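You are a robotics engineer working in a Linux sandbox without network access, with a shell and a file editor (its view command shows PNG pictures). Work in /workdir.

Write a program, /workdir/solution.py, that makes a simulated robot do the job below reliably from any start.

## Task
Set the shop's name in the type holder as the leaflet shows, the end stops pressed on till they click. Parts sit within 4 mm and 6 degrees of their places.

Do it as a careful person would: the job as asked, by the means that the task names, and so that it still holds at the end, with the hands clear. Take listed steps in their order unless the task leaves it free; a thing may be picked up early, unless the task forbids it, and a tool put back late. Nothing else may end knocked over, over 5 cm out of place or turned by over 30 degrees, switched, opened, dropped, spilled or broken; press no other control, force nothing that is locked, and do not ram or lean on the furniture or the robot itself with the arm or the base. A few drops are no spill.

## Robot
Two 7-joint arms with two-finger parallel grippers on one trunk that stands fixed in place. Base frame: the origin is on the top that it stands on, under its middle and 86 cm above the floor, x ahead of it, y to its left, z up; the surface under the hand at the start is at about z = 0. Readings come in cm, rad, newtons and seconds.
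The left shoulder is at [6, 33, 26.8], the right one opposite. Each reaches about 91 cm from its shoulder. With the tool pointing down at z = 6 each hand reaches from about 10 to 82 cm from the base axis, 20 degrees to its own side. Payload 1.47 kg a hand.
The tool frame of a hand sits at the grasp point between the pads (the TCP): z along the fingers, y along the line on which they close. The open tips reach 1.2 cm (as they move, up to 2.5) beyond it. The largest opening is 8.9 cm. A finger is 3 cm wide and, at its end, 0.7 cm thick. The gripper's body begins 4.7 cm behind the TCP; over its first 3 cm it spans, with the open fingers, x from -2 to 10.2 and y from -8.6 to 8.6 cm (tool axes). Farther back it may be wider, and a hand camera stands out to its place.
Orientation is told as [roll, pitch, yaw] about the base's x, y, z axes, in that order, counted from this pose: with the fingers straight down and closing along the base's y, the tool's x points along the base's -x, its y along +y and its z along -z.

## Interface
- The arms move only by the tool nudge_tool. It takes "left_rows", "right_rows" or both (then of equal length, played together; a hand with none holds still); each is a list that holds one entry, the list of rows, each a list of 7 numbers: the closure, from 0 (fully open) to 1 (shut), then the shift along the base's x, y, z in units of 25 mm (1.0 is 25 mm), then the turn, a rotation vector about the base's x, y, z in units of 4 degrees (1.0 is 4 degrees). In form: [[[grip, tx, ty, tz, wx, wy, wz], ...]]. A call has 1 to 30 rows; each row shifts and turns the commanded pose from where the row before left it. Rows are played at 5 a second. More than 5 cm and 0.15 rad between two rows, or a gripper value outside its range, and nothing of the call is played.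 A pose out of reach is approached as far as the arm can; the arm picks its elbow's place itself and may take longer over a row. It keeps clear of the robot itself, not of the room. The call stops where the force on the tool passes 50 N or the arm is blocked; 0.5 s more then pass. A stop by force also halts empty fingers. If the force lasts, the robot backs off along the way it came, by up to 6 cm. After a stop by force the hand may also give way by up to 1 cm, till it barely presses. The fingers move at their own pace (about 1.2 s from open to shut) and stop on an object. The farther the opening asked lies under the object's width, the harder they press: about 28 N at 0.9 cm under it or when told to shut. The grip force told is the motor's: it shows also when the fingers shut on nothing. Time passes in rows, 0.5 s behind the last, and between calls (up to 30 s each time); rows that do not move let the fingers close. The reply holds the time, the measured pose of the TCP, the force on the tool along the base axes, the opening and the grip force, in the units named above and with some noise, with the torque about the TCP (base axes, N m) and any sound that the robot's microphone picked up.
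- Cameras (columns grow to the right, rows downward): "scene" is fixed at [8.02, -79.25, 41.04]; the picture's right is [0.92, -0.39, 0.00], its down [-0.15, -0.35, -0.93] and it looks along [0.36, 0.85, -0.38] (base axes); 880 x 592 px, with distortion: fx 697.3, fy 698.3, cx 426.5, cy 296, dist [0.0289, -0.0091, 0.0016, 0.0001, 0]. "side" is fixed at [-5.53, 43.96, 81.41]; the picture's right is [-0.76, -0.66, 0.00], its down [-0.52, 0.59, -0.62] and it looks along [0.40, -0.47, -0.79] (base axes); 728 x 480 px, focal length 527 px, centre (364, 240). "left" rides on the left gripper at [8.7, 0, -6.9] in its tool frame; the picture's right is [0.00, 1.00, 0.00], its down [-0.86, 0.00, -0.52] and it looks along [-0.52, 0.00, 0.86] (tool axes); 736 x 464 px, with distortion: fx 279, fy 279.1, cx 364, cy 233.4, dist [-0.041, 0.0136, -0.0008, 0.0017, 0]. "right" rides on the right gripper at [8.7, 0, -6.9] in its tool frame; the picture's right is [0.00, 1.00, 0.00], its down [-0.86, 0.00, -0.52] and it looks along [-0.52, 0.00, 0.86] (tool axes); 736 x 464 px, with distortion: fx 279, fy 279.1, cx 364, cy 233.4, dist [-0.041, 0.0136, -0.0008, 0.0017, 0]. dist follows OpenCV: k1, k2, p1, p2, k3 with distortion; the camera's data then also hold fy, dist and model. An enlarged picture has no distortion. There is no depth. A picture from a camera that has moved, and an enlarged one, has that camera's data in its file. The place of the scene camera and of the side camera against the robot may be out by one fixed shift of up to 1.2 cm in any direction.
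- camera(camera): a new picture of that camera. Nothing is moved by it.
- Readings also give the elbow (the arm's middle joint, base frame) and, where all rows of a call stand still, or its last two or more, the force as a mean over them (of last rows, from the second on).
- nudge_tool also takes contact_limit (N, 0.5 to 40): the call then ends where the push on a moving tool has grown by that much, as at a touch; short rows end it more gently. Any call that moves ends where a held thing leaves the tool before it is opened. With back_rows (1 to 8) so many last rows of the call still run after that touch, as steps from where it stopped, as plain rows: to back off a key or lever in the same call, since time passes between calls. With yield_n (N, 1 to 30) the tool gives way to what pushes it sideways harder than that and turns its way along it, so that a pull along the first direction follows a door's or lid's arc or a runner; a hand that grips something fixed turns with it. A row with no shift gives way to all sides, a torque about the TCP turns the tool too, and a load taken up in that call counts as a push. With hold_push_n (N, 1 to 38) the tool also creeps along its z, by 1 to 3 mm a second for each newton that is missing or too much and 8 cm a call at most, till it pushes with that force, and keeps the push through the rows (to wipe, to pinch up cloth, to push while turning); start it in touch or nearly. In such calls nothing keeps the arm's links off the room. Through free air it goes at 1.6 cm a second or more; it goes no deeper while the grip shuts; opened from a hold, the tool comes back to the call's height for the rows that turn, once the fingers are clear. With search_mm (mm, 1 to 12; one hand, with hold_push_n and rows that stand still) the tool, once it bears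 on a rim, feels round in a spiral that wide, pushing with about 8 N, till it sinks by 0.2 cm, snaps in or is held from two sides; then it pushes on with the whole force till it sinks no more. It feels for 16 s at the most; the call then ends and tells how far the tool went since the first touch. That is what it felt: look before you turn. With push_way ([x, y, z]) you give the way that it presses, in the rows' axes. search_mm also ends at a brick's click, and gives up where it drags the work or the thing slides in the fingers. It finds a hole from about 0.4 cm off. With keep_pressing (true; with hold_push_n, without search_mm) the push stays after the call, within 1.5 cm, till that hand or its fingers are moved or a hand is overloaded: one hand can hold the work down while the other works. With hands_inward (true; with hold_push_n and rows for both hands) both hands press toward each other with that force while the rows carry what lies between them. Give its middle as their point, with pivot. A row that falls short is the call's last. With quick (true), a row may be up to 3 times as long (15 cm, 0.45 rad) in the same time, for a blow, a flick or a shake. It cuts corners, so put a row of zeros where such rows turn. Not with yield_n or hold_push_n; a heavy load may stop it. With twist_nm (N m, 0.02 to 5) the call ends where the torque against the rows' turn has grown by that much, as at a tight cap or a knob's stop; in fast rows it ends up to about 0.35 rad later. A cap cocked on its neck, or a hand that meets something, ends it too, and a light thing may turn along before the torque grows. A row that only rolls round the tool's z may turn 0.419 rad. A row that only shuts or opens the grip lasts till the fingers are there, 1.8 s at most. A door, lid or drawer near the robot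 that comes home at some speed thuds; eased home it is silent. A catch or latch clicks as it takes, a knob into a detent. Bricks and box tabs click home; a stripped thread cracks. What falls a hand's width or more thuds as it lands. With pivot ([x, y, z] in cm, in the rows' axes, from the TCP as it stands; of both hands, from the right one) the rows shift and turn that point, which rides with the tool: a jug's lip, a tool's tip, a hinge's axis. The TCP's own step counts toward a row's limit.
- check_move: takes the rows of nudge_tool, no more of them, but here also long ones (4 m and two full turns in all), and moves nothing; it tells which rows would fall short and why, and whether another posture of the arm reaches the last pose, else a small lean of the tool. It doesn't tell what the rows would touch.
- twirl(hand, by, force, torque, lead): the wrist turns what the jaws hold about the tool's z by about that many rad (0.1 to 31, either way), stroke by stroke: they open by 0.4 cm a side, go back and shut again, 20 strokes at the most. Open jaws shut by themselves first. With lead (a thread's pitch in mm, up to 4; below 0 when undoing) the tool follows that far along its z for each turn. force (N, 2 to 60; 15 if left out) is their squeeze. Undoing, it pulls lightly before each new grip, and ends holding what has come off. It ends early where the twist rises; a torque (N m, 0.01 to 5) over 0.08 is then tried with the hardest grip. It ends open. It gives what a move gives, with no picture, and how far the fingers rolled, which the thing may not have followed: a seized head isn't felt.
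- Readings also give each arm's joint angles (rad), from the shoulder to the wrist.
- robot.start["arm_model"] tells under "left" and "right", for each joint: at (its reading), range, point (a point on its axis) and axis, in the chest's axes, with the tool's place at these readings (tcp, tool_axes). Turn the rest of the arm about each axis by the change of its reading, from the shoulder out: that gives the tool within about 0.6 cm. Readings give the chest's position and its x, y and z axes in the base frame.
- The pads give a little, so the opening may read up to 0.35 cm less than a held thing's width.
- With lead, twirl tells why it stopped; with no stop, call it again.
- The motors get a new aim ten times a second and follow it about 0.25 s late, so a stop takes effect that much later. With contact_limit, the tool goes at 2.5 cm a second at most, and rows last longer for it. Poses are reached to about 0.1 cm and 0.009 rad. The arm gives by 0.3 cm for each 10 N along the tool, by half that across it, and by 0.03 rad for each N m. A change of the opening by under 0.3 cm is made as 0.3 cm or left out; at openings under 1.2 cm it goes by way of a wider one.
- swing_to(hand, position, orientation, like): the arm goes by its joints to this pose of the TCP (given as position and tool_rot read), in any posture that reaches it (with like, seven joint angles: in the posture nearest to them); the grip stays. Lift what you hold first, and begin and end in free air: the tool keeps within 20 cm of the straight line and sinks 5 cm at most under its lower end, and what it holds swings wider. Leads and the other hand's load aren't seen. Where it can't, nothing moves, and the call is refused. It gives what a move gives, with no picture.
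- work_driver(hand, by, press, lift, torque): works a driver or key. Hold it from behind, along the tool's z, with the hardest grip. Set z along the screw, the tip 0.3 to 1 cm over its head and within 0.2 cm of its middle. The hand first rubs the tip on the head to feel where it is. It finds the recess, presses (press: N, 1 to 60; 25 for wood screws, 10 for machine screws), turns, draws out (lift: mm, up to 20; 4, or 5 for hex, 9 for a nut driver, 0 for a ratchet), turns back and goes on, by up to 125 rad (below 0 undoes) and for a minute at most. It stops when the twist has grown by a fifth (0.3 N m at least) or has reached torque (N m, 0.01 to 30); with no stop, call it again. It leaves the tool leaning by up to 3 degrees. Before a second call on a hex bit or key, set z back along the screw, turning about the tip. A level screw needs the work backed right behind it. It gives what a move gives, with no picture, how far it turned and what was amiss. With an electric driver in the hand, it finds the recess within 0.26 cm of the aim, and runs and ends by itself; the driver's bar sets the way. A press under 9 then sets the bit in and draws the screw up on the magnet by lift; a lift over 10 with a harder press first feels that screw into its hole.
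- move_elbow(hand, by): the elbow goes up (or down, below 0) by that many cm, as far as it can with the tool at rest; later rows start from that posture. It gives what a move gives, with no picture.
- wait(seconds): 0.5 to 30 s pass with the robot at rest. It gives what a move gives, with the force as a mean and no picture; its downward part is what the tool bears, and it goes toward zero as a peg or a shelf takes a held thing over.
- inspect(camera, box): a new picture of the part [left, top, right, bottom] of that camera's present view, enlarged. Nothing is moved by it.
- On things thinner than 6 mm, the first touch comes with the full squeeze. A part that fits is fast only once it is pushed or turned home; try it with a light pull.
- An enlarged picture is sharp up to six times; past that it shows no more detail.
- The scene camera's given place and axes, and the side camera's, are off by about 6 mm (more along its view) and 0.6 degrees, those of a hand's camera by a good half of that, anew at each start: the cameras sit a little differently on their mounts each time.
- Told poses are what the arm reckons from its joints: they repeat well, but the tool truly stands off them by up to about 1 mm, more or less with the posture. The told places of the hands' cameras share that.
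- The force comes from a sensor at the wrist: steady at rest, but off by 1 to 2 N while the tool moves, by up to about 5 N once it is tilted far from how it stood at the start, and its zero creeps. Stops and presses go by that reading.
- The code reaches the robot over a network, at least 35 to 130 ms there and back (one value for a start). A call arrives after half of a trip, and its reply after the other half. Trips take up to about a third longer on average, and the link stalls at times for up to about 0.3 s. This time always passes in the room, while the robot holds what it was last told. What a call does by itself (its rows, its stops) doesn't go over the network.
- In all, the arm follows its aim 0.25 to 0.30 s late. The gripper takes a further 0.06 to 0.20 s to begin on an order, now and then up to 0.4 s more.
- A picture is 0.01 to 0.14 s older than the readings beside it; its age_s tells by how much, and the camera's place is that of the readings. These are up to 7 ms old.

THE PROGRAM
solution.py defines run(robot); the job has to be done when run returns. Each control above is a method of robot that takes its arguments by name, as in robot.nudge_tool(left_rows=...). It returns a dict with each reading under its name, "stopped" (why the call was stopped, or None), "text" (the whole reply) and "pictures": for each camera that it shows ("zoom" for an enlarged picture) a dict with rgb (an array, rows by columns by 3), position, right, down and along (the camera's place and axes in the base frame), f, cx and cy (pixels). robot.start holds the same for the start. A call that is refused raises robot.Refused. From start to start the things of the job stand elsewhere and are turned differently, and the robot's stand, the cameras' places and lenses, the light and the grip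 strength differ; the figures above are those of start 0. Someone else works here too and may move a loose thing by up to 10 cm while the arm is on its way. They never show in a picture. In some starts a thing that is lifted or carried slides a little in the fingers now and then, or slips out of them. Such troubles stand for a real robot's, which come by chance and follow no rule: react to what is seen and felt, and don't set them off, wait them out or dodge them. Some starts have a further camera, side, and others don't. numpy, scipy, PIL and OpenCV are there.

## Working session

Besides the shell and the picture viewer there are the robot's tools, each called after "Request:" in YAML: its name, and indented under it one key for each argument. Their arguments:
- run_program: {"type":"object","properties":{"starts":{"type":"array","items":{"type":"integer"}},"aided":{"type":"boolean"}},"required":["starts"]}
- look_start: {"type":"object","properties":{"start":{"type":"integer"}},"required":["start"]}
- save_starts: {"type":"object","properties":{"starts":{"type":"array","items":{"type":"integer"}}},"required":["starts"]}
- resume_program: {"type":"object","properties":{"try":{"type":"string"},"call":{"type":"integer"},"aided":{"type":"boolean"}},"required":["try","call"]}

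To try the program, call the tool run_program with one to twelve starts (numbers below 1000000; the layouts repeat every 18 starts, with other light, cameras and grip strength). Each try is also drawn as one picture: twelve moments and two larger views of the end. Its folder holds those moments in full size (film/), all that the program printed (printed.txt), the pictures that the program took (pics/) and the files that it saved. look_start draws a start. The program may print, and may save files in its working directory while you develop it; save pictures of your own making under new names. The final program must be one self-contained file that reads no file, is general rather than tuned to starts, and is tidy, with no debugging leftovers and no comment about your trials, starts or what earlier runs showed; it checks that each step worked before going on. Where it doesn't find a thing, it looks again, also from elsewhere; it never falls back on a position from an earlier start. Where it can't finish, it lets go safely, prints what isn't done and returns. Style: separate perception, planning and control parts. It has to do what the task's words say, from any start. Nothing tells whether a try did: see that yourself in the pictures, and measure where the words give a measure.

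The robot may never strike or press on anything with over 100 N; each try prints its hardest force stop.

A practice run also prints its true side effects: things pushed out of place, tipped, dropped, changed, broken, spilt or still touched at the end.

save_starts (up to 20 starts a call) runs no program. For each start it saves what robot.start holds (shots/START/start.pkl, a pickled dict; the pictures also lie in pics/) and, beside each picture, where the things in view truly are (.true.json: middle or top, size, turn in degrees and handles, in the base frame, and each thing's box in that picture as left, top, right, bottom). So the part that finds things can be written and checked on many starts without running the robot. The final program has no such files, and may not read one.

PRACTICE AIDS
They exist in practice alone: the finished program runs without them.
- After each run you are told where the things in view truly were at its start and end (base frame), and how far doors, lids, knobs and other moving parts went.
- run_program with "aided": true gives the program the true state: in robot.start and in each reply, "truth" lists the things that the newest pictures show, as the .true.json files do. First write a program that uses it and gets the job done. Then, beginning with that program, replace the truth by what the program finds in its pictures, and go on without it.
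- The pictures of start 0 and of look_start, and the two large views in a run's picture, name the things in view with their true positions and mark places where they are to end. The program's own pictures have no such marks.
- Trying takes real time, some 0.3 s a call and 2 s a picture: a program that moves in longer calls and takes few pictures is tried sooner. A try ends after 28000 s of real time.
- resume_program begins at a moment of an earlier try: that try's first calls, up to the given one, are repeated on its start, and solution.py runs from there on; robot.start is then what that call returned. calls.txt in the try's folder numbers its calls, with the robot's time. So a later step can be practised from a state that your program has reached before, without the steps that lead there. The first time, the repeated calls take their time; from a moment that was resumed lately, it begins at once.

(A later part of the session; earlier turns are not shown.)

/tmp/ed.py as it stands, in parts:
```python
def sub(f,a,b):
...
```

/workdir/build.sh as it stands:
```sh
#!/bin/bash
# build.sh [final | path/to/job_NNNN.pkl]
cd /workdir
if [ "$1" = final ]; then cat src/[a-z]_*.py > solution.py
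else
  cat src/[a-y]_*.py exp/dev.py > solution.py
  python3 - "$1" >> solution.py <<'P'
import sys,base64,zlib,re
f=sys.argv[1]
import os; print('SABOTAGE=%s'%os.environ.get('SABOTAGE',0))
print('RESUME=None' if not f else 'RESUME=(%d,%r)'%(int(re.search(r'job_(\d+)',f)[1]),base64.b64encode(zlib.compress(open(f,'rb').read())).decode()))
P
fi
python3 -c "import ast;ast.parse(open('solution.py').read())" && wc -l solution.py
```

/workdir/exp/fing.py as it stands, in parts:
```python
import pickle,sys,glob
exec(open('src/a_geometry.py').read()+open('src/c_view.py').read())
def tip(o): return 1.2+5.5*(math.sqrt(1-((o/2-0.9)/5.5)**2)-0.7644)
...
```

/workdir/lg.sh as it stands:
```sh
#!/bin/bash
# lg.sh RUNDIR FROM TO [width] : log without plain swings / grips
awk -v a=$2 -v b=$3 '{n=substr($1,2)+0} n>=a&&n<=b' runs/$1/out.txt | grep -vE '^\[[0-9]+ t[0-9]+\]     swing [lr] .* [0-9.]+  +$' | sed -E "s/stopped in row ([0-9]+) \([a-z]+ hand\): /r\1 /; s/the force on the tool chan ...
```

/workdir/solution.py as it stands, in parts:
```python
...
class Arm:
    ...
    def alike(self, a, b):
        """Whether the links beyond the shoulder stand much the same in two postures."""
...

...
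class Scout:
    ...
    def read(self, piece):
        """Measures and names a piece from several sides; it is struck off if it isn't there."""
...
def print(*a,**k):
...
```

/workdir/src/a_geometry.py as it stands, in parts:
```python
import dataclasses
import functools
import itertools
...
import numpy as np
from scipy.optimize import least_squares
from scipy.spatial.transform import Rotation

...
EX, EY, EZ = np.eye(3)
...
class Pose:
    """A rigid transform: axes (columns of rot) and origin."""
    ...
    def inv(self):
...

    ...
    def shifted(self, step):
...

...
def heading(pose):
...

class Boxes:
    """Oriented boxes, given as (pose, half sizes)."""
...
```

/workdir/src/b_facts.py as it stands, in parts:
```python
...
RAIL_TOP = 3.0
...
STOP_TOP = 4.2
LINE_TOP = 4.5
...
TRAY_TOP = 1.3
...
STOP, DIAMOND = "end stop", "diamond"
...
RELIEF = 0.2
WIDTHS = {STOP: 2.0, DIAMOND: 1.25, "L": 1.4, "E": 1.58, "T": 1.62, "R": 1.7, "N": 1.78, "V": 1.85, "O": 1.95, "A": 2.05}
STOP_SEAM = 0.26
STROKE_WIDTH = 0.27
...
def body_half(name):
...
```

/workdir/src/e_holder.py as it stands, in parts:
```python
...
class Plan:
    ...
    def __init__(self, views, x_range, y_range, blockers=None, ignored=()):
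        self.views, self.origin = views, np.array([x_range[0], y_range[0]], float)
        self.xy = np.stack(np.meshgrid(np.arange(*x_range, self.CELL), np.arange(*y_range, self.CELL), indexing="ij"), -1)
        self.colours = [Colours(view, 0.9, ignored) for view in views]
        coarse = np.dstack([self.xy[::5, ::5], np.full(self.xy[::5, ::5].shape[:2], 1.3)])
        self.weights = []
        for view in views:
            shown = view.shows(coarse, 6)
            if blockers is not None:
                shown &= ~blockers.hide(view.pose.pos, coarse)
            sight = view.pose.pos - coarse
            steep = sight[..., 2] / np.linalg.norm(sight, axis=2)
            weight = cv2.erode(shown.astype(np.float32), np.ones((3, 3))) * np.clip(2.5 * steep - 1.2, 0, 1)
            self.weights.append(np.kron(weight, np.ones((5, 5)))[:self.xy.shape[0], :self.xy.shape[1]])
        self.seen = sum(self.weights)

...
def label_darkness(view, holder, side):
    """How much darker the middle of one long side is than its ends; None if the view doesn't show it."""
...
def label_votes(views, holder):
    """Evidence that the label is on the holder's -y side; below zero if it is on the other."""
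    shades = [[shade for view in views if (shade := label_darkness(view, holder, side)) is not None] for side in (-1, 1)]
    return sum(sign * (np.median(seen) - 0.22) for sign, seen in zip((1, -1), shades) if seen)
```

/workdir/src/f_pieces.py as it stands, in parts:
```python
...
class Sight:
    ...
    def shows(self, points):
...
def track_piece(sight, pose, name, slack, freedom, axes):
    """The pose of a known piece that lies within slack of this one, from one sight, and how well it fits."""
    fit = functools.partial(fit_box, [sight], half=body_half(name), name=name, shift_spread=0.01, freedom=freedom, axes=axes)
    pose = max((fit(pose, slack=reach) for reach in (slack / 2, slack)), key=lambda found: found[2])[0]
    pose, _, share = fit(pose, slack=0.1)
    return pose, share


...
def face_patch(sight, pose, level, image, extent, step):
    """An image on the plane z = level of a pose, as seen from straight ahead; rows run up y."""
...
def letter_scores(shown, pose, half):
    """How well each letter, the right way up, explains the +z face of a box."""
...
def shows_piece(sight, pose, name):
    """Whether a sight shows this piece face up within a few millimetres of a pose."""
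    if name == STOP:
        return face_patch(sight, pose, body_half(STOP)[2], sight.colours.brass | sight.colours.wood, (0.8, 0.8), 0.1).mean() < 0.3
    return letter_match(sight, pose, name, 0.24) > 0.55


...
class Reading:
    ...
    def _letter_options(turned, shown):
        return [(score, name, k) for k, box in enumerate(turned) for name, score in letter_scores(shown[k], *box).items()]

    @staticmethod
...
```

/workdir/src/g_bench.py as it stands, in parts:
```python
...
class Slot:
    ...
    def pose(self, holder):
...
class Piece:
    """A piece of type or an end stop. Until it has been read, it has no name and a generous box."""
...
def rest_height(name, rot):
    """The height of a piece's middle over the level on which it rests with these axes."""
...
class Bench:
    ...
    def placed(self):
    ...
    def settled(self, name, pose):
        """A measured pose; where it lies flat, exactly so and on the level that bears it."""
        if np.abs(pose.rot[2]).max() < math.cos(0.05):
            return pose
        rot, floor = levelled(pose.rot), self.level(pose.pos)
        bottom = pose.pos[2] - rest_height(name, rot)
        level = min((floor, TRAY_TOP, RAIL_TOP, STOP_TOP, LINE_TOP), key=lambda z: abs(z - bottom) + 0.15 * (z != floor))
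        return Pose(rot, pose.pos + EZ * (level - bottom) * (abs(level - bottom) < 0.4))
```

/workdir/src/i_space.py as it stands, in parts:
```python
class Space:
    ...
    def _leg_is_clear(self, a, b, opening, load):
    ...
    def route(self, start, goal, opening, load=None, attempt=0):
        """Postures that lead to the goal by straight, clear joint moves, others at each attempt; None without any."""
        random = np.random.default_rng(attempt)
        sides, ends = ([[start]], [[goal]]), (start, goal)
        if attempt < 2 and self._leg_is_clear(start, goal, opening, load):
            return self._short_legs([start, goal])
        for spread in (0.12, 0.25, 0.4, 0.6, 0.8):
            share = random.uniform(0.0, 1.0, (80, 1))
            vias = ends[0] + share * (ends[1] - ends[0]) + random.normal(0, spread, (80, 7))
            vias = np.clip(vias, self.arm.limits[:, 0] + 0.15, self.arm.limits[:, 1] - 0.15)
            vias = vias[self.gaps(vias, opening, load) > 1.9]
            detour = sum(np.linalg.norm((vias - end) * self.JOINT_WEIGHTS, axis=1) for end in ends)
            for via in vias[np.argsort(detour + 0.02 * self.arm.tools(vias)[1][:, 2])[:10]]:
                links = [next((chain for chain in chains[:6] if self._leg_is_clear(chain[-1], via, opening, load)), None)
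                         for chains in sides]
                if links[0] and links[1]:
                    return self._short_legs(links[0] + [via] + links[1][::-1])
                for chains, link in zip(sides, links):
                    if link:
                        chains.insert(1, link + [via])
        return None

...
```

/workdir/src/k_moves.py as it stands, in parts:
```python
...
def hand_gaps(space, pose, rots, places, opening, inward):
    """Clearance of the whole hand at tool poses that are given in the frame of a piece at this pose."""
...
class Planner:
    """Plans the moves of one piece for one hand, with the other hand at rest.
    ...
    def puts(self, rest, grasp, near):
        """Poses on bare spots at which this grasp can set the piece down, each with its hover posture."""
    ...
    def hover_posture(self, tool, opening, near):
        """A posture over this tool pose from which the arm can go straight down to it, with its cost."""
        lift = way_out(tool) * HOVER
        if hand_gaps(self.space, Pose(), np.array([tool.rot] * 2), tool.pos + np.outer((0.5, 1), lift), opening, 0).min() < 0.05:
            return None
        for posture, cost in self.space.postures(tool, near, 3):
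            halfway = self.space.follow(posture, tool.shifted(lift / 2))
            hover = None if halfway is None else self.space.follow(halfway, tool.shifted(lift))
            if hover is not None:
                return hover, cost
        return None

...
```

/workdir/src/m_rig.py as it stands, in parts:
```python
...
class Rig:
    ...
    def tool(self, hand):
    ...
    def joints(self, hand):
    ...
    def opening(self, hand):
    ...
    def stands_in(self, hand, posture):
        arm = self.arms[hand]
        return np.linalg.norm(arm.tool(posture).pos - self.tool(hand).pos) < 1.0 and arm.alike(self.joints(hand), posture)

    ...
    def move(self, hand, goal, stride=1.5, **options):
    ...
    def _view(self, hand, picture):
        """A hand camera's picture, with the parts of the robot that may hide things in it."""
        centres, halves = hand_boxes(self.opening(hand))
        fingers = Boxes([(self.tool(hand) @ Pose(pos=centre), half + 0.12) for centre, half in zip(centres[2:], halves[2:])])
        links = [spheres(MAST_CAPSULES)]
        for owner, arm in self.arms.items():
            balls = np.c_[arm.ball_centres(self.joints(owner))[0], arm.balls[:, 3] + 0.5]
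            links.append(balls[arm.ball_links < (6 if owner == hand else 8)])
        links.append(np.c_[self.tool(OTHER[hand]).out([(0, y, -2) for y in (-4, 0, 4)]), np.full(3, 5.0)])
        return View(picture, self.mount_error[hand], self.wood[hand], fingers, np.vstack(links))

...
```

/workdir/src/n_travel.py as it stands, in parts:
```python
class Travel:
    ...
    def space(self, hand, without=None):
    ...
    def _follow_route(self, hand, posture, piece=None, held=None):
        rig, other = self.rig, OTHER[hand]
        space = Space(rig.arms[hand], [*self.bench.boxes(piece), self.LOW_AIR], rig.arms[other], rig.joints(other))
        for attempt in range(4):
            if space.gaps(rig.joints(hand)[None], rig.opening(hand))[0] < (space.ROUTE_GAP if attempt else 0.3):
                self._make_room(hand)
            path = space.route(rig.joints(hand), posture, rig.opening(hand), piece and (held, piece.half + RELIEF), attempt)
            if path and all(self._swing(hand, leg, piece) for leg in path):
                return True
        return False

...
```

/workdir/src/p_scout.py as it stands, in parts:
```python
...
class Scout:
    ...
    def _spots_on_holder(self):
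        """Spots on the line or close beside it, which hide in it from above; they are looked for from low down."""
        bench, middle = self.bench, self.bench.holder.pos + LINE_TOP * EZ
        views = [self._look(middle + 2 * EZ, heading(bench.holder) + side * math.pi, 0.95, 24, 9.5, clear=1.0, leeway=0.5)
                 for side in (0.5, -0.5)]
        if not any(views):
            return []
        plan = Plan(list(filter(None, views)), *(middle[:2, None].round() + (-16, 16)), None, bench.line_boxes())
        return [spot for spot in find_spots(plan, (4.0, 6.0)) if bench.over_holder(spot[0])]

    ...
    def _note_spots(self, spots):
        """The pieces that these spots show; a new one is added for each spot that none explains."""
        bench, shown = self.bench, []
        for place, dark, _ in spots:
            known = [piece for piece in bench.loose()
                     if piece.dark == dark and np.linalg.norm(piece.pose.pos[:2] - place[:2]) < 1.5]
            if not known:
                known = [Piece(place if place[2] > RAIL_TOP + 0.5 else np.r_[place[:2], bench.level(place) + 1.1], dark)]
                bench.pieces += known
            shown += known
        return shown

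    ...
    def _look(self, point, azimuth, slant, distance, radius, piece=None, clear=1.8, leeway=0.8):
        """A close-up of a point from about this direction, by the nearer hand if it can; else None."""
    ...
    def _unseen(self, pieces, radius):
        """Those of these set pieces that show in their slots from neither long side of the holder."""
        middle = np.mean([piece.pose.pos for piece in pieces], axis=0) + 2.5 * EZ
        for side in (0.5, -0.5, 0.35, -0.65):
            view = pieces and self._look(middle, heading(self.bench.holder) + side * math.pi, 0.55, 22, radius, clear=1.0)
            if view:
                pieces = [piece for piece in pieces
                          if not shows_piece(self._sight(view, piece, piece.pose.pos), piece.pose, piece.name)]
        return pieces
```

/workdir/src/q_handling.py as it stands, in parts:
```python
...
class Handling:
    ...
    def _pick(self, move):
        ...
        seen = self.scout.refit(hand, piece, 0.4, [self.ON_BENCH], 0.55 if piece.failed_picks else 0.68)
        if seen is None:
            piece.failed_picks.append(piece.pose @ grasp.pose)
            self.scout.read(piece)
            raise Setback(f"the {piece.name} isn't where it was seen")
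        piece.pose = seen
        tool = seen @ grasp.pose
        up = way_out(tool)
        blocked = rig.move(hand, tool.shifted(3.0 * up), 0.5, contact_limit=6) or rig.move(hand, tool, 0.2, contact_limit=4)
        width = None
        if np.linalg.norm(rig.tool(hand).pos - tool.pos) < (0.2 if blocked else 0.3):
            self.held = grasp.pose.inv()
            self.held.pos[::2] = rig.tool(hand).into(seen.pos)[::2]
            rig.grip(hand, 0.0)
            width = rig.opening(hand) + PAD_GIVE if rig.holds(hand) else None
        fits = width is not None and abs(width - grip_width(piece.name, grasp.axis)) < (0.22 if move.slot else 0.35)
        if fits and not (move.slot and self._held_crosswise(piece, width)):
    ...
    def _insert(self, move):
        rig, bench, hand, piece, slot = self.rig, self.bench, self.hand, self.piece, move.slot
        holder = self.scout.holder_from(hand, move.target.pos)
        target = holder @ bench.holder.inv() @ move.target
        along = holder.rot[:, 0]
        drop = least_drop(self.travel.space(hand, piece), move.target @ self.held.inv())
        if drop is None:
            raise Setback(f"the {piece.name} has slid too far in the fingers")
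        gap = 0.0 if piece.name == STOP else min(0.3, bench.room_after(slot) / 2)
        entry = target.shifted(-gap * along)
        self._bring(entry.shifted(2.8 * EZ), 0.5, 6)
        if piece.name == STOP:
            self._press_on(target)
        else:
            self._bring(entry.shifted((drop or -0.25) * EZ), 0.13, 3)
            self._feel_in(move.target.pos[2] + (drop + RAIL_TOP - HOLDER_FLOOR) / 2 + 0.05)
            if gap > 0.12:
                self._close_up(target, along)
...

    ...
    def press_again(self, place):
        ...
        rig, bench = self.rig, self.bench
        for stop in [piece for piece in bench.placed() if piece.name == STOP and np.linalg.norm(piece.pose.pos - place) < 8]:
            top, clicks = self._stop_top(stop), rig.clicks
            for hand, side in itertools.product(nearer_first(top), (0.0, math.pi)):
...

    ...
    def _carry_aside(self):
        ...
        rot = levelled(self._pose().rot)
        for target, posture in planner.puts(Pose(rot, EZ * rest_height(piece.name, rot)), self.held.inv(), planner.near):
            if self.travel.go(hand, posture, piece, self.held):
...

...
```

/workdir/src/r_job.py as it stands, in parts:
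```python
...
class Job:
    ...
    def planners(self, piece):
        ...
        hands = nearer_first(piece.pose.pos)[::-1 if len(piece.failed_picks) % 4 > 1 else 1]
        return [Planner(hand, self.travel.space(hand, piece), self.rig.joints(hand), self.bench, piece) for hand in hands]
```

View /workdir/runs/023_start28/film.png

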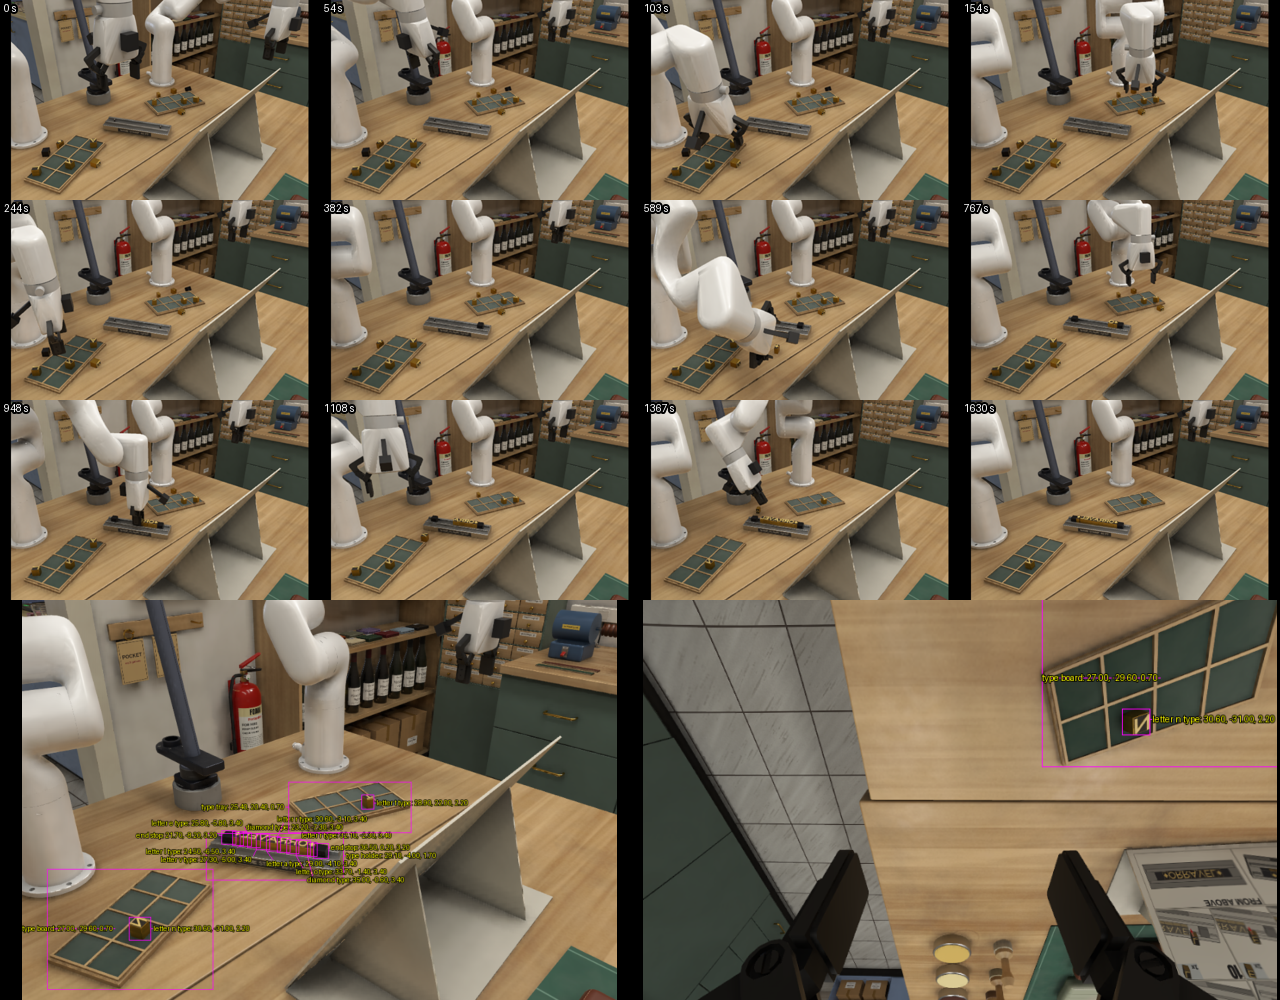

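```bash
cd /workdir && ./lg.sh 023_start18 681 725 190 | grep -vE "nudge|swing" | head -24; echo; ./lg.sh 023_start28 355 385 190 | head -30
```

```text
[681] ON HOLDER [([-3.5, -0.2, 6.0], False, 2.8), ([-4.0, -3.0, 4.0], False, 1.37)]
[692] reading 4 diamond share 0.95 margin 7.1 True [25.84 -0.21 5.19] yaw -50.7 tilt 90.3 | diamond e [ 0.01 0.12 -0.01] yaw -146.0 tilt 90
[692] READ True diamond True [25.84 -0.21 5.12] yaw 12.0 tilt 90.0 | diamond e [ 0.01 0.12 -0.08] yaw -146.0 tilt 90
[692] SURVEYED ['N', 'T', 'diamond'] 2 1001
[692] MOVE diamond right [25.84 -0.21 5.12] up [ 1. 0. -0.] -> stage [38. 4. 1.19] ax1 op3.3 cost 2.9 tilt 8/65 cpu 65
[697] refit diamond True share [0.86] moved [-0.01 -0.01 0. ] [0.12 0.11 2.75] [25.83 -0.22 5.13] yaw -47.3 tilt 90.2 | diamond e [ 0. 0.11 -0.07] yaw -146.0 tilt 90
[704] refit held diamond True share [0.98 0.88] moved [ 0. -0.05 -0.12] [0.01 0.01 0.01] [38.01 4.05 6.53] yaw 150.1 tilt 17.2 | diamond e [ 0.03 0.04 -0.07] yaw 150.0 tilt 17
[716] reading 3 diamond share 0.96 margin 8.4 True [37.72 4.1 1.07] yaw 150.0 tilt 1.4 | diamond e [ 0.02 -0. -0.03] yaw 150.0 tilt 0
[716] READ True diamond True [37.72 4.1 1.05] yaw 150.0 tilt 0.0 | diamond e [ 0.02 -0. -0.05] yaw 150.0 tilt 0
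[716] MOVE diamond left [37.72 4.1 1.05] up [-0. -0. 1.] -> slot [24.2 2.42 3.25] ax1 op3.3 cost 6.3 tilt 23/23 cpu 71
[719] refit diamond True share [0.99] moved [ 0.01 -0.05 0.02] [-0.14 -0.22 0.06] [37.73 4.05 1.07] yaw 150.1 tilt 0.3 | diamond e [ 0.03 -0.05 -0.03] yaw 150.0 tilt 0
[725] refit held diamond True share [0.79 0.96] moved [-0. 0. 0.04] [-0.03 0.05 0.01] [24.29 2.43 8.82] yaw 131.6 tilt 0.1 | diamond e [ 0.09 -0.07 0.02] yaw 131.0 tilt 0

[355] nudge l [32.62 -2. 6.11] F [ 0.1 0.3 -0.8] op 2.09 28.2 
[356] nudge l {cl: 3} [32.95 -1.81 6.11] F [-0.8 0.2 -0.5] op 2.09 28.4 r9 TOUCH
[356] piece in holder [5.32 0.01 0.08]
[357] nudge l [32.95 -1.81 6.11] F [-0.2 0.6 -0.2] op 2.73 0.1 
[358] nudge l [32.9 -1.78 11.68] F [-0.1 0.4 -0.1] op 2.73 0.0 
[359] shows O True 0.89 | o e [-0.16 0.05 -0.05] yaw -150.0 tilt 0
[359] MOVE R left [32.73 16.01 0.85] up [-1. 0. 0.] -> stage [40. 16. 1.25] ax1 op3.3 cost 2.2 tilt 8/65 cpu 40
[360] nudge l [32.9 -1.78 11.65] F [ 0. 0.4 -0.1] op 3.31 0.0 
[362] refit R True share [0.98] moved [-0.02 0.03 0.01] [-0.05 0.5 0.01] [32.71 16.04 0.86] yaw -174.8 tilt 90.5 | r e [-0.09 0.04 -0.04] yaw -129.0 tilt 90
[363] nudge l {cl: 6} [33.73 16.06 6.15] F [-0.1 0.6 0. ] op 3.31 0.1 
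[364] nudge l {cl: 4} [33.79 16.02 3.12] F [0.2 0.3 0.3] op 3.31 0.1 
[365] nudge l [33.77 16. 3.13] F [0.1 0.4 0.1] op 0.0 21.4 
[366] nudge l [33.77 16. 3.12] F [0.1 0.3 0.3] op 3.28 0.2 
[367] nudge l [33.83 16.06 8.71] F [-0.1 0.6 0.3] op 3.28 0.1 
[368] nudge l [33.84 16.07 8.7 ] F [-0.1 0.4 0.2] op 8.87 0.0 
[372] READ False R True [32.71 16.04 0.86] yaw -174.8 tilt 90.5 | t e [ 3.91 -5.96 -1.34] yaw -109.0 tilt 0
[372] Setback: the fingers didn't get round the R.
[372] SURVEY {}
[381] nudge r [ 32.98 -51.96 23.98] F [0.7 1.3 0.2] op 8.87 0.1 
```

```bash
cd /workdir && ./build.sh final && awk 'length>120{print FILENAME": "FNR": "length}' src/*.py; cat src/h_arm.py; python3 - <<'E'
import ast,re,collections
s=open('/workdir/solution.py').read(); t=ast.parse(s)
names=set()
for n in ast.walk(t):
    if isinstance(n,(ast.FunctionDef,ast.ClassDef)): names.add(n.name)
    if isinstance(n,ast.Attribute) and isinstance(n.ctx,ast.Store): names.add(n.attr)
    if isinstance(n,ast.Name) and isinstance(n.ctx,ast.Store): names.add(n.id)
    if isinstance(n,ast.alias): names.add(n.asname or n.name)
c=collections.Counter(re.findall(r'\w+',s))
print('used once:',sorted(n for n in names if c[n]<2))
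for f in ast.walk(t):
    if isinstance(f,ast.FunctionDef):
        st={n.id for n in ast.walk(f) if isinstance(n,ast.Name) and isinstance(n.ctx,ast.Store)}|{a.arg for a in f.args.args}
        ld={n.id for n in ast.walk(f) if isinstance(n,ast.Name) and isinstance(n.ctx,ast.Load)}
        u=st-ld-{'_','self'}
        if u: print(f.name,u)
E
grep -n "#" solution.py | grep -v -- "-----" | cut -c1-170
```

```text
2399 solution.py
src/b_facts.py: 54: 121
src/e_holder.py: 14: 122
src/e_holder.py: 150: 121
src/f_pieces.py: 172: 125
src/f_pieces.py: 220: 130
src/f_pieces.py: 272: 122
src/g_bench.py: 180: 121
src/i_space.py: 99: 121
src/k_moves.py: 174: 129
src/m_rig.py: 43: 122
src/m_rig.py: 100: 125
src/n_travel.py: 51: 124
src/p_scout.py: 75: 122
src/p_scout.py: 107: 121
src/p_scout.py: 216: 122
src/q_handling.py: 56: 124
src/q_handling.py: 183: 125
src/q_handling.py: 230: 121
src/r_job.py: 104: 122


# --------------------------------------------------------------------------
# Planning: kinematics, clearance and routes
# --------------------------------------------------------------------------

def turns_about(axis, angles):
    """A stack of rotations about the y (1) or z (2) axis."""
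    c, s = np.cos(angles), np.sin(angles)
    i, j = (2, 0) if axis == 1 else (0, 1)
    out = np.zeros(np.shape(angles) + (3, 3))
    out[..., axis, axis] = 1.0
    out[..., i, i] = out[..., j, j] = c
    out[..., j, i], out[..., i, j] = s, -s
    return out


class Arm:
    """Kinematics of one arm, from the joint axes that the robot tells."""

    AXES = (2, 1, 2, 1, 2, 1, 2)
    # The room that the forearm, the wrist and the gripper must leave to the upper arm.
    SHOULDER_MARGINS = (2.4, 0.7, 1.3)

    def __init__(self, model, chest):
        undo, points, axes = Pose(), [], []
        for reading, point, axis in zip(model["at"], np.array(model["point"]), model["axis"]):
            points.append(undo.out(point))
            axes.append(undo.rot @ axis)
            rot = turn(-reading * unit(axis))
            undo = undo @ Pose(rot, point - rot @ point)
        self.shoulder = chest + points[0]
        self.pivots = (np.array(points) - points[0]) * (1, 0, 1)
        self.signs = np.sign([axis[k] for axis, k in zip(axes, self.AXES)])
        self.limits = np.array(model["range"], float)
        tool = undo @ Pose(np.array(model["tool_axes"]).T, model["tcp"])
        self.home = Pose(np.round(tool.rot), (tool.pos - points[0]) * (1, 0, 1))
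        parts = [spheres(capsules) * (1, self.signs[0], 1, 1) for capsules in (*LINK_CAPSULES, HAND_CAPSULES)]
        parts[7][:, :3] = self.home.out(parts[7][:, :3])
        self.ball_links = links = np.concatenate([np.full(len(part), k) for k, part in enumerate(parts)])
        self.balls = np.vstack(parts)
        margins = np.zeros((8, 8))
        margins[:2, 5:], margins[2, 5:], margins[3:5, 7] = 1.9, self.SHOULDER_MARGINS, 0.1
        a, b = np.nonzero(margins[links[:, None], links])
        self.ball_pairs = a, b, self.balls[a, 3] + self.balls[b, 3] + margins[links[a], links[b]]

    def frames(self, postures):
        """Rotation and shift of the foot and the seven links, for each posture."""
        angles = np.atleast_2d(postures) * self.signs
        rots = [np.tile(np.eye(3), (len(angles), 1, 1))]
        shifts = [np.tile(self.shoulder, (len(angles), 1))]
        for k, (axis, pivot) in enumerate(zip(self.AXES, self.pivots)):
            rots.append(rots[-1] @ turns_about(axis, angles[:, k]))
            shifts.append(shifts[-1] + (rots[-2] - rots[-1]) @ pivot)
        return np.stack(rots, 1), np.stack(shifts, 1)

    def tools(self, postures):
        """The tool's axes and place, for each posture."""
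        rots, shifts = self.frames(postures)
        return rots[:, 7] @ self.home.rot, rots[:, 7] @ self.home.pos + shifts[:, 7]

    def tool(self, posture):
        rots, places = self.tools(posture)
        return Pose(rots[0], places[0])

    def strain(self, postures):
        """A cost that grows near joint limits, with a straight wrist and with a low elbow."""
        slack = np.minimum(postures - self.limits[:, 0], self.limits[:, 1] - postures)
        rots, shifts = self.frames(postures)
        elbow = rots[:, 3] @ self.pivots[3] + shifts[:, 3] - self.shoulder
        return (6 * np.maximum(0.35 - slack, 0).sum(1) + 4 * np.maximum(0.5 - postures[:, 5], 0)
                + 0.15 * np.maximum(24 - elbow[:, 2], 0) + 0.5 * np.abs(postures[:, 2]) + 0.3 * np.abs(postures[:, 4]))

    def ball_centres(self, postures):
        rots, shifts = self.frames(postures)
        return np.einsum("nkij,kj->nki", rots[:, self.ball_links], self.balls[:, :3]) + shifts[:, self.ball_links]

    def alike(self, a, b):
        """Whether the links beyond the shoulder stand much the same in two postures."""
        first, second = self.ball_centres(np.array([a, b]))[:, self.ball_links > 2]
        return np.linalg.norm(first - second, axis=1).max() < 5.0

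    def postures(self, tool, margin=0.08):
        """Postures that put the tool at this pose, sampled over the last joint's angle."""
        elbow, wrist = self.pivots[3], self.pivots[5]
        fore = wrist - elbow
        upper_length, fore_length = np.linalg.norm(elbow), np.linalg.norm(fore)
        q7 = np.arange(-3.0, 3.0, 0.04)
        r6 = tool.rot @ self.home.rot.T @ turns_about(2, -q7)
        centre = tool.pos - self.shoulder - r6 @ (self.home.pos - wrist)
        span = np.linalg.norm(centre, axis=1)
        bend = (span ** 2 - upper_length ** 2 - fore_length ** 2) / (2 * upper_length * fore_length)
        q4 = np.arccos(np.clip(bend, -1, 1)) + math.atan2(elbow[0], elbow[2]) - math.atan2(fore[0], fore[2])
        r4 = turns_about(1, q4)
        line_local = elbow + r4 @ fore
        line_local /= np.linalg.norm(line_local, axis=1, keepdims=True)
        side_local = np.cross(EY, line_local)
        line, axis6 = centre / span[:, None], r6[:, :, 1]
        along = np.sum(line * axis6, 1)
        across = axis6 - along[:, None] * line
        width = np.maximum(np.linalg.norm(across, axis=1), 1e-9)
        across /= width[:, None]
        share = -along * np.sum(r4[:, :, 2] * line_local, 1) / (width * np.sum(r4[:, :, 2] * side_local, 1))
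        possible = (np.abs(bend) < 1) & (np.abs(share) < 1)
        rest = np.sqrt(np.maximum(1 - share ** 2, 0))[:, None] * np.cross(line, across)
        local = np.stack([line_local, side_local, np.cross(line_local, side_local)], 1)
        found = []
        for side in (share[:, None] * across + rest, share[:, None] * across - rest):
            r3 = np.stack([line, side, np.cross(line, side)], 2) @ local
            r56 = np.swapaxes(r3 @ r4, 1, 2) @ r6
            q5, q6 = np.arctan2(-r56[:, 0, 1], r56[:, 1, 1]), np.arctan2(-r56[:, 2, 0], r56[:, 2, 2])
            for flip in (1, -1):
                q1 = np.arctan2(flip * r3[:, 1, 2], flip * r3[:, 0, 2])
                q2 = flip * np.arccos(np.clip(r3[:, 2, 2], -1, 1))
                q3 = np.arctan2(flip * r3[:, 2, 1], -flip * r3[:, 2, 0])
                found.append(np.column_stack([q1, q2, q3, q4, q5, q6, q7])[possible] * self.signs)
        found = np.vstack(found)
        return found[np.all((found > self.limits[:, 0] + margin) & (found < self.limits[:, 1] - margin), axis=1)]
used once: ['__matmul__', 'least_squares']
_insert {'rig'}
12:# Geometry (cm, rad)
156:# What is known beforehand: the robot's shape, the parts and the leaflet's steps
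163:# The pitch that a camera's place lacks when it is fitted to the plain outline of the fingers.
166:# Capsules (from, to, radius) of the right arm's foot and links, from the shoulder, with the arm straight up.
167:# The left arm is its mirror image.
180:# The gripper's round parts and its camera, in tool axes.
185:# Balls (x, y, z, radius), from a shoulder, round the column out of which the robot keeps its hands.
202:# A piece's own axes: x along the line, y up the letter, z out of its face (a stop: away from its hole).
223:# The leaflet's line in the order of its steps. It runs along the holder's -x, with the label on the -y side.
252:# Perception: pictures, edges and colours
480:# Perception: the bench's layout
631:# Perception: the pose and the name of a piece
910:# What has been found on the bench
1091:# Planning: kinematics, clearance and routes
1109:    # The room that the forearm, the wrist and the gripper must leave to the upper arm.
1335:# Planning: where to look from
1372:# Planning: grasps and moves
1633:# Control: the robot's controls in terms of poses
1757:    # Routes keep above a piece's height everywhere, for a piece may lie where none was seen.
1832:# Control: looking
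1838:    # Camera places (x, y) for the left hand, each with the side of the hand that the camera is on.
2052:# Control: handling the pieces
2058:    # How freely a piece may have shifted and turned: about the base's axes, or across, along and up the fingers' gap.
2295:# The job
```

```bash
cd /workdir && cat > /tmp/e1.py <<'E'
exec(open('/tmp/ed.py').read())
sub('a_geometry.py','''import dataclasses
''','''"""Sets the shop's name in the type holder, as the leaflet shows.

The hand cameras find the holder and read every piece. Both end stops are pressed onto their pins till they
click, then the type is set tight against the first stop; a piece that lies badly is first stood up on a bare
spot. Each step is checked by sight, touch or sound, and after a setback the bench is looked over again.

The parts, in order: geometry, known facts, perception, the bench's state, planning, control and the job.
"""

import dataclasses
''')
sub('a_geometry.py','from scipy.optimize import least_squares\n','')
sub('q_handling.py','''        rig, bench, hand, piece, slot = self.rig, self.bench, self.hand, self.piece, move.slot
''','''        bench, hand, piece, slot = self.bench, self.hand, self.piece, move.slot
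''')
sub('b_facts.py','''WIDTHS = {STOP: 2.0, DIAMOND: 1.25, "L": 1.4, "E": 1.58, "T": 1.62, "R": 1.7, "N": 1.78, "V": 1.85, "O": 1.95, "A": 2.05}''',
'''WIDTHS = {STOP: 2.0, DIAMOND: 1.25,
          "L": 1.4, "E": 1.58, "T": 1.62, "R": 1.7, "N": 1.78, "V": 1.85, "O": 1.95, "A": 2.05}''')
sub('e_holder.py','''        self.xy = np.stack(np.meshgrid(np.arange(*x_range, self.CELL), np.arange(*y_range, self.CELL), indexing="ij"), -1)''',
'''        self.xy = np.dstack(np.meshgrid(np.arange(*x_range, self.CELL), np.arange(*y_range, self.CELL), indexing="ij"))''')
sub('e_holder.py','''    shades = [[shade for view in views if (shade := label_darkness(view, holder, side)) is not None] for side in (-1, 1)]''',
'''    shades = [[shade for view in views if (shade := label_darkness(view, holder, side)) is not None]
              for side in (-1, 1)]''')
sub('f_pieces.py','''    fit = functools.partial(fit_box, [sight], half=body_half(name), name=name, shift_spread=0.01, freedom=freedom, axes=axes)''',
'''    fit = functools.partial(fit_box, [sight], half=body_half(name), name=name, shift_spread=0.01, freedom=freedom,
                            axes=axes)''')
sub('f_pieces.py','''        return face_patch(sight, pose, body_half(STOP)[2], sight.colours.brass | sight.colours.wood, (0.8, 0.8), 0.1).mean() < 0.3''',
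'''        warm = sight.colours.brass | sight.colours.wood
        return face_patch(sight, pose, body_half(STOP)[2], warm, (0.8, 0.8), 0.1).mean() < 0.3''')
sub('f_pieces.py','''        return [(score, name, k) for k, box in enumerate(turned) for name, score in letter_scores(shown[k], *box).items()]''',
'''        return [(score, name, k) for k, box in enumerate(turned)
                for name, score in letter_scores(shown[k], *box).items()]''')
sub('g_bench.py','''        level = min((floor, TRAY_TOP, RAIL_TOP, STOP_TOP, LINE_TOP), key=lambda z: abs(z - bottom) + 0.15 * (z != floor))''',
'''        levels = (floor, TRAY_TOP, RAIL_TOP, STOP_TOP, LINE_TOP)
        level = min(levels, key=lambda z: abs(z - bottom) + 0.15 * (z != floor))''')
sub('i_space.py','''                links = [next((chain for chain in chains[:6] if self._leg_is_clear(chain[-1], via, opening, load)), None)
                         for chains in sides]''',
'''                links = [next((c for c in chains[:6] if self._leg_is_clear(c[-1], via, opening, load)), None)
                         for chains in sides]''')
sub('k_moves.py','''        if hand_gaps(self.space, Pose(), np.array([tool.rot] * 2), tool.pos + np.outer((0.5, 1), lift), opening, 0).min() < 0.05:''',
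'''        on_the_way = tool.pos + np.outer((0.5, 1), lift)
        if hand_gaps(self.space, Pose(), np.array([tool.rot] * 2), on_the_way, opening, 0).min() < 0.05:''')
sub('m_rig.py','''        return np.linalg.norm(arm.tool(posture).pos - self.tool(hand).pos) < 1.0 and arm.alike(self.joints(hand), posture)''',
'''        near = np.linalg.norm(arm.tool(posture).pos - self.tool(hand).pos) < 1.0
        return near and arm.alike(self.joints(hand), posture)''')
sub('m_rig.py','''        fingers = Boxes([(self.tool(hand) @ Pose(pos=centre), half + 0.12) for centre, half in zip(centres[2:], halves[2:])])''',
'''        fingers = Boxes([(self.tool(hand) @ Pose(pos=centre), half + 0.12)
                         for centre, half in zip(centres[2:], halves[2:])])''')
sub('n_travel.py','''            path = space.route(rig.joints(hand), posture, rig.opening(hand), piece and (held, piece.half + RELIEF), attempt)''',
'''            load = piece and (held, piece.half + RELIEF)
            path = space.route(rig.joints(hand), posture, rig.opening(hand), load, attempt)''')
sub('p_scout.py','''        views = [self._look(middle + 2 * EZ, heading(bench.holder) + side * math.pi, 0.95, 24, 9.5, clear=1.0, leeway=0.5)
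                 for side in (0.5, -0.5)]''',
'''        views = [self._look(middle + 2 * EZ, heading(bench.holder) + side, 0.95, 24, 9.5, clear=1.0, leeway=0.5)
                 for side in (math.pi / 2, -math.pi / 2)]''')
sub('p_scout.py','''                known = [Piece(place if place[2] > RAIL_TOP + 0.5 else np.r_[place[:2], bench.level(place) + 1.1], dark)]''',
'''                height = place[2] if place[2] > RAIL_TOP + 0.5 else bench.level(place) + 1.1
                known = [Piece(np.r_[place[:2], height], dark)]''')
sub('p_scout.py','''            view = pieces and self._look(middle, heading(self.bench.holder) + side * math.pi, 0.55, 22, radius, clear=1.0)''',
'''            azimuth = heading(self.bench.holder) + side * math.pi
            view = pieces and self._look(middle, azimuth, 0.55, 22, radius, clear=1.0)''')
sub('q_handling.py','''        blocked = rig.move(hand, tool.shifted(3.0 * up), 0.5, contact_limit=6) or rig.move(hand, tool, 0.2, contact_limit=4)''',
'''        blocked = (rig.move(hand, tool.shifted(3.0 * up), 0.5, contact_limit=6)
                   or rig.move(hand, tool, 0.2, contact_limit=4))''')
sub('q_handling.py','''        for stop in [piece for piece in bench.placed() if piece.name == STOP and np.linalg.norm(piece.pose.pos - place) < 8]:
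''','''        stops = [piece for piece in bench.placed() if piece.name == STOP and np.linalg.norm(piece.pose.pos - place) < 8]
        for stop in stops:
''')
sub('q_handling.py','''        for target, posture in planner.puts(Pose(rot, EZ * rest_height(piece.name, rot)), self.held.inv(), planner.near):''',
'''        rest = Pose(rot, EZ * rest_height(piece.name, rot))
        for target, posture in planner.puts(rest, self.held.inv(), planner.near):''')
sub('r_job.py','''        return [Planner(hand, self.travel.space(hand, piece), self.rig.joints(hand), self.bench, piece) for hand in hands]''',
'''        return [Planner(hand, self.travel.space(hand, piece), self.rig.joints(hand), self.bench, piece)
                for hand in hands]''')
E
python3 /tmp/e1.py; ./build.sh final; awk 'length>120{print FILENAME": "FNR": "length}' src/*.py; python3 -c "
import solution; print('ok')"; rm -rf __pycache__; grep -nE "truth|open\(|pickle|SABOTAGE|Dev" solution.py
```

```text
2423 solution.py
ok
```

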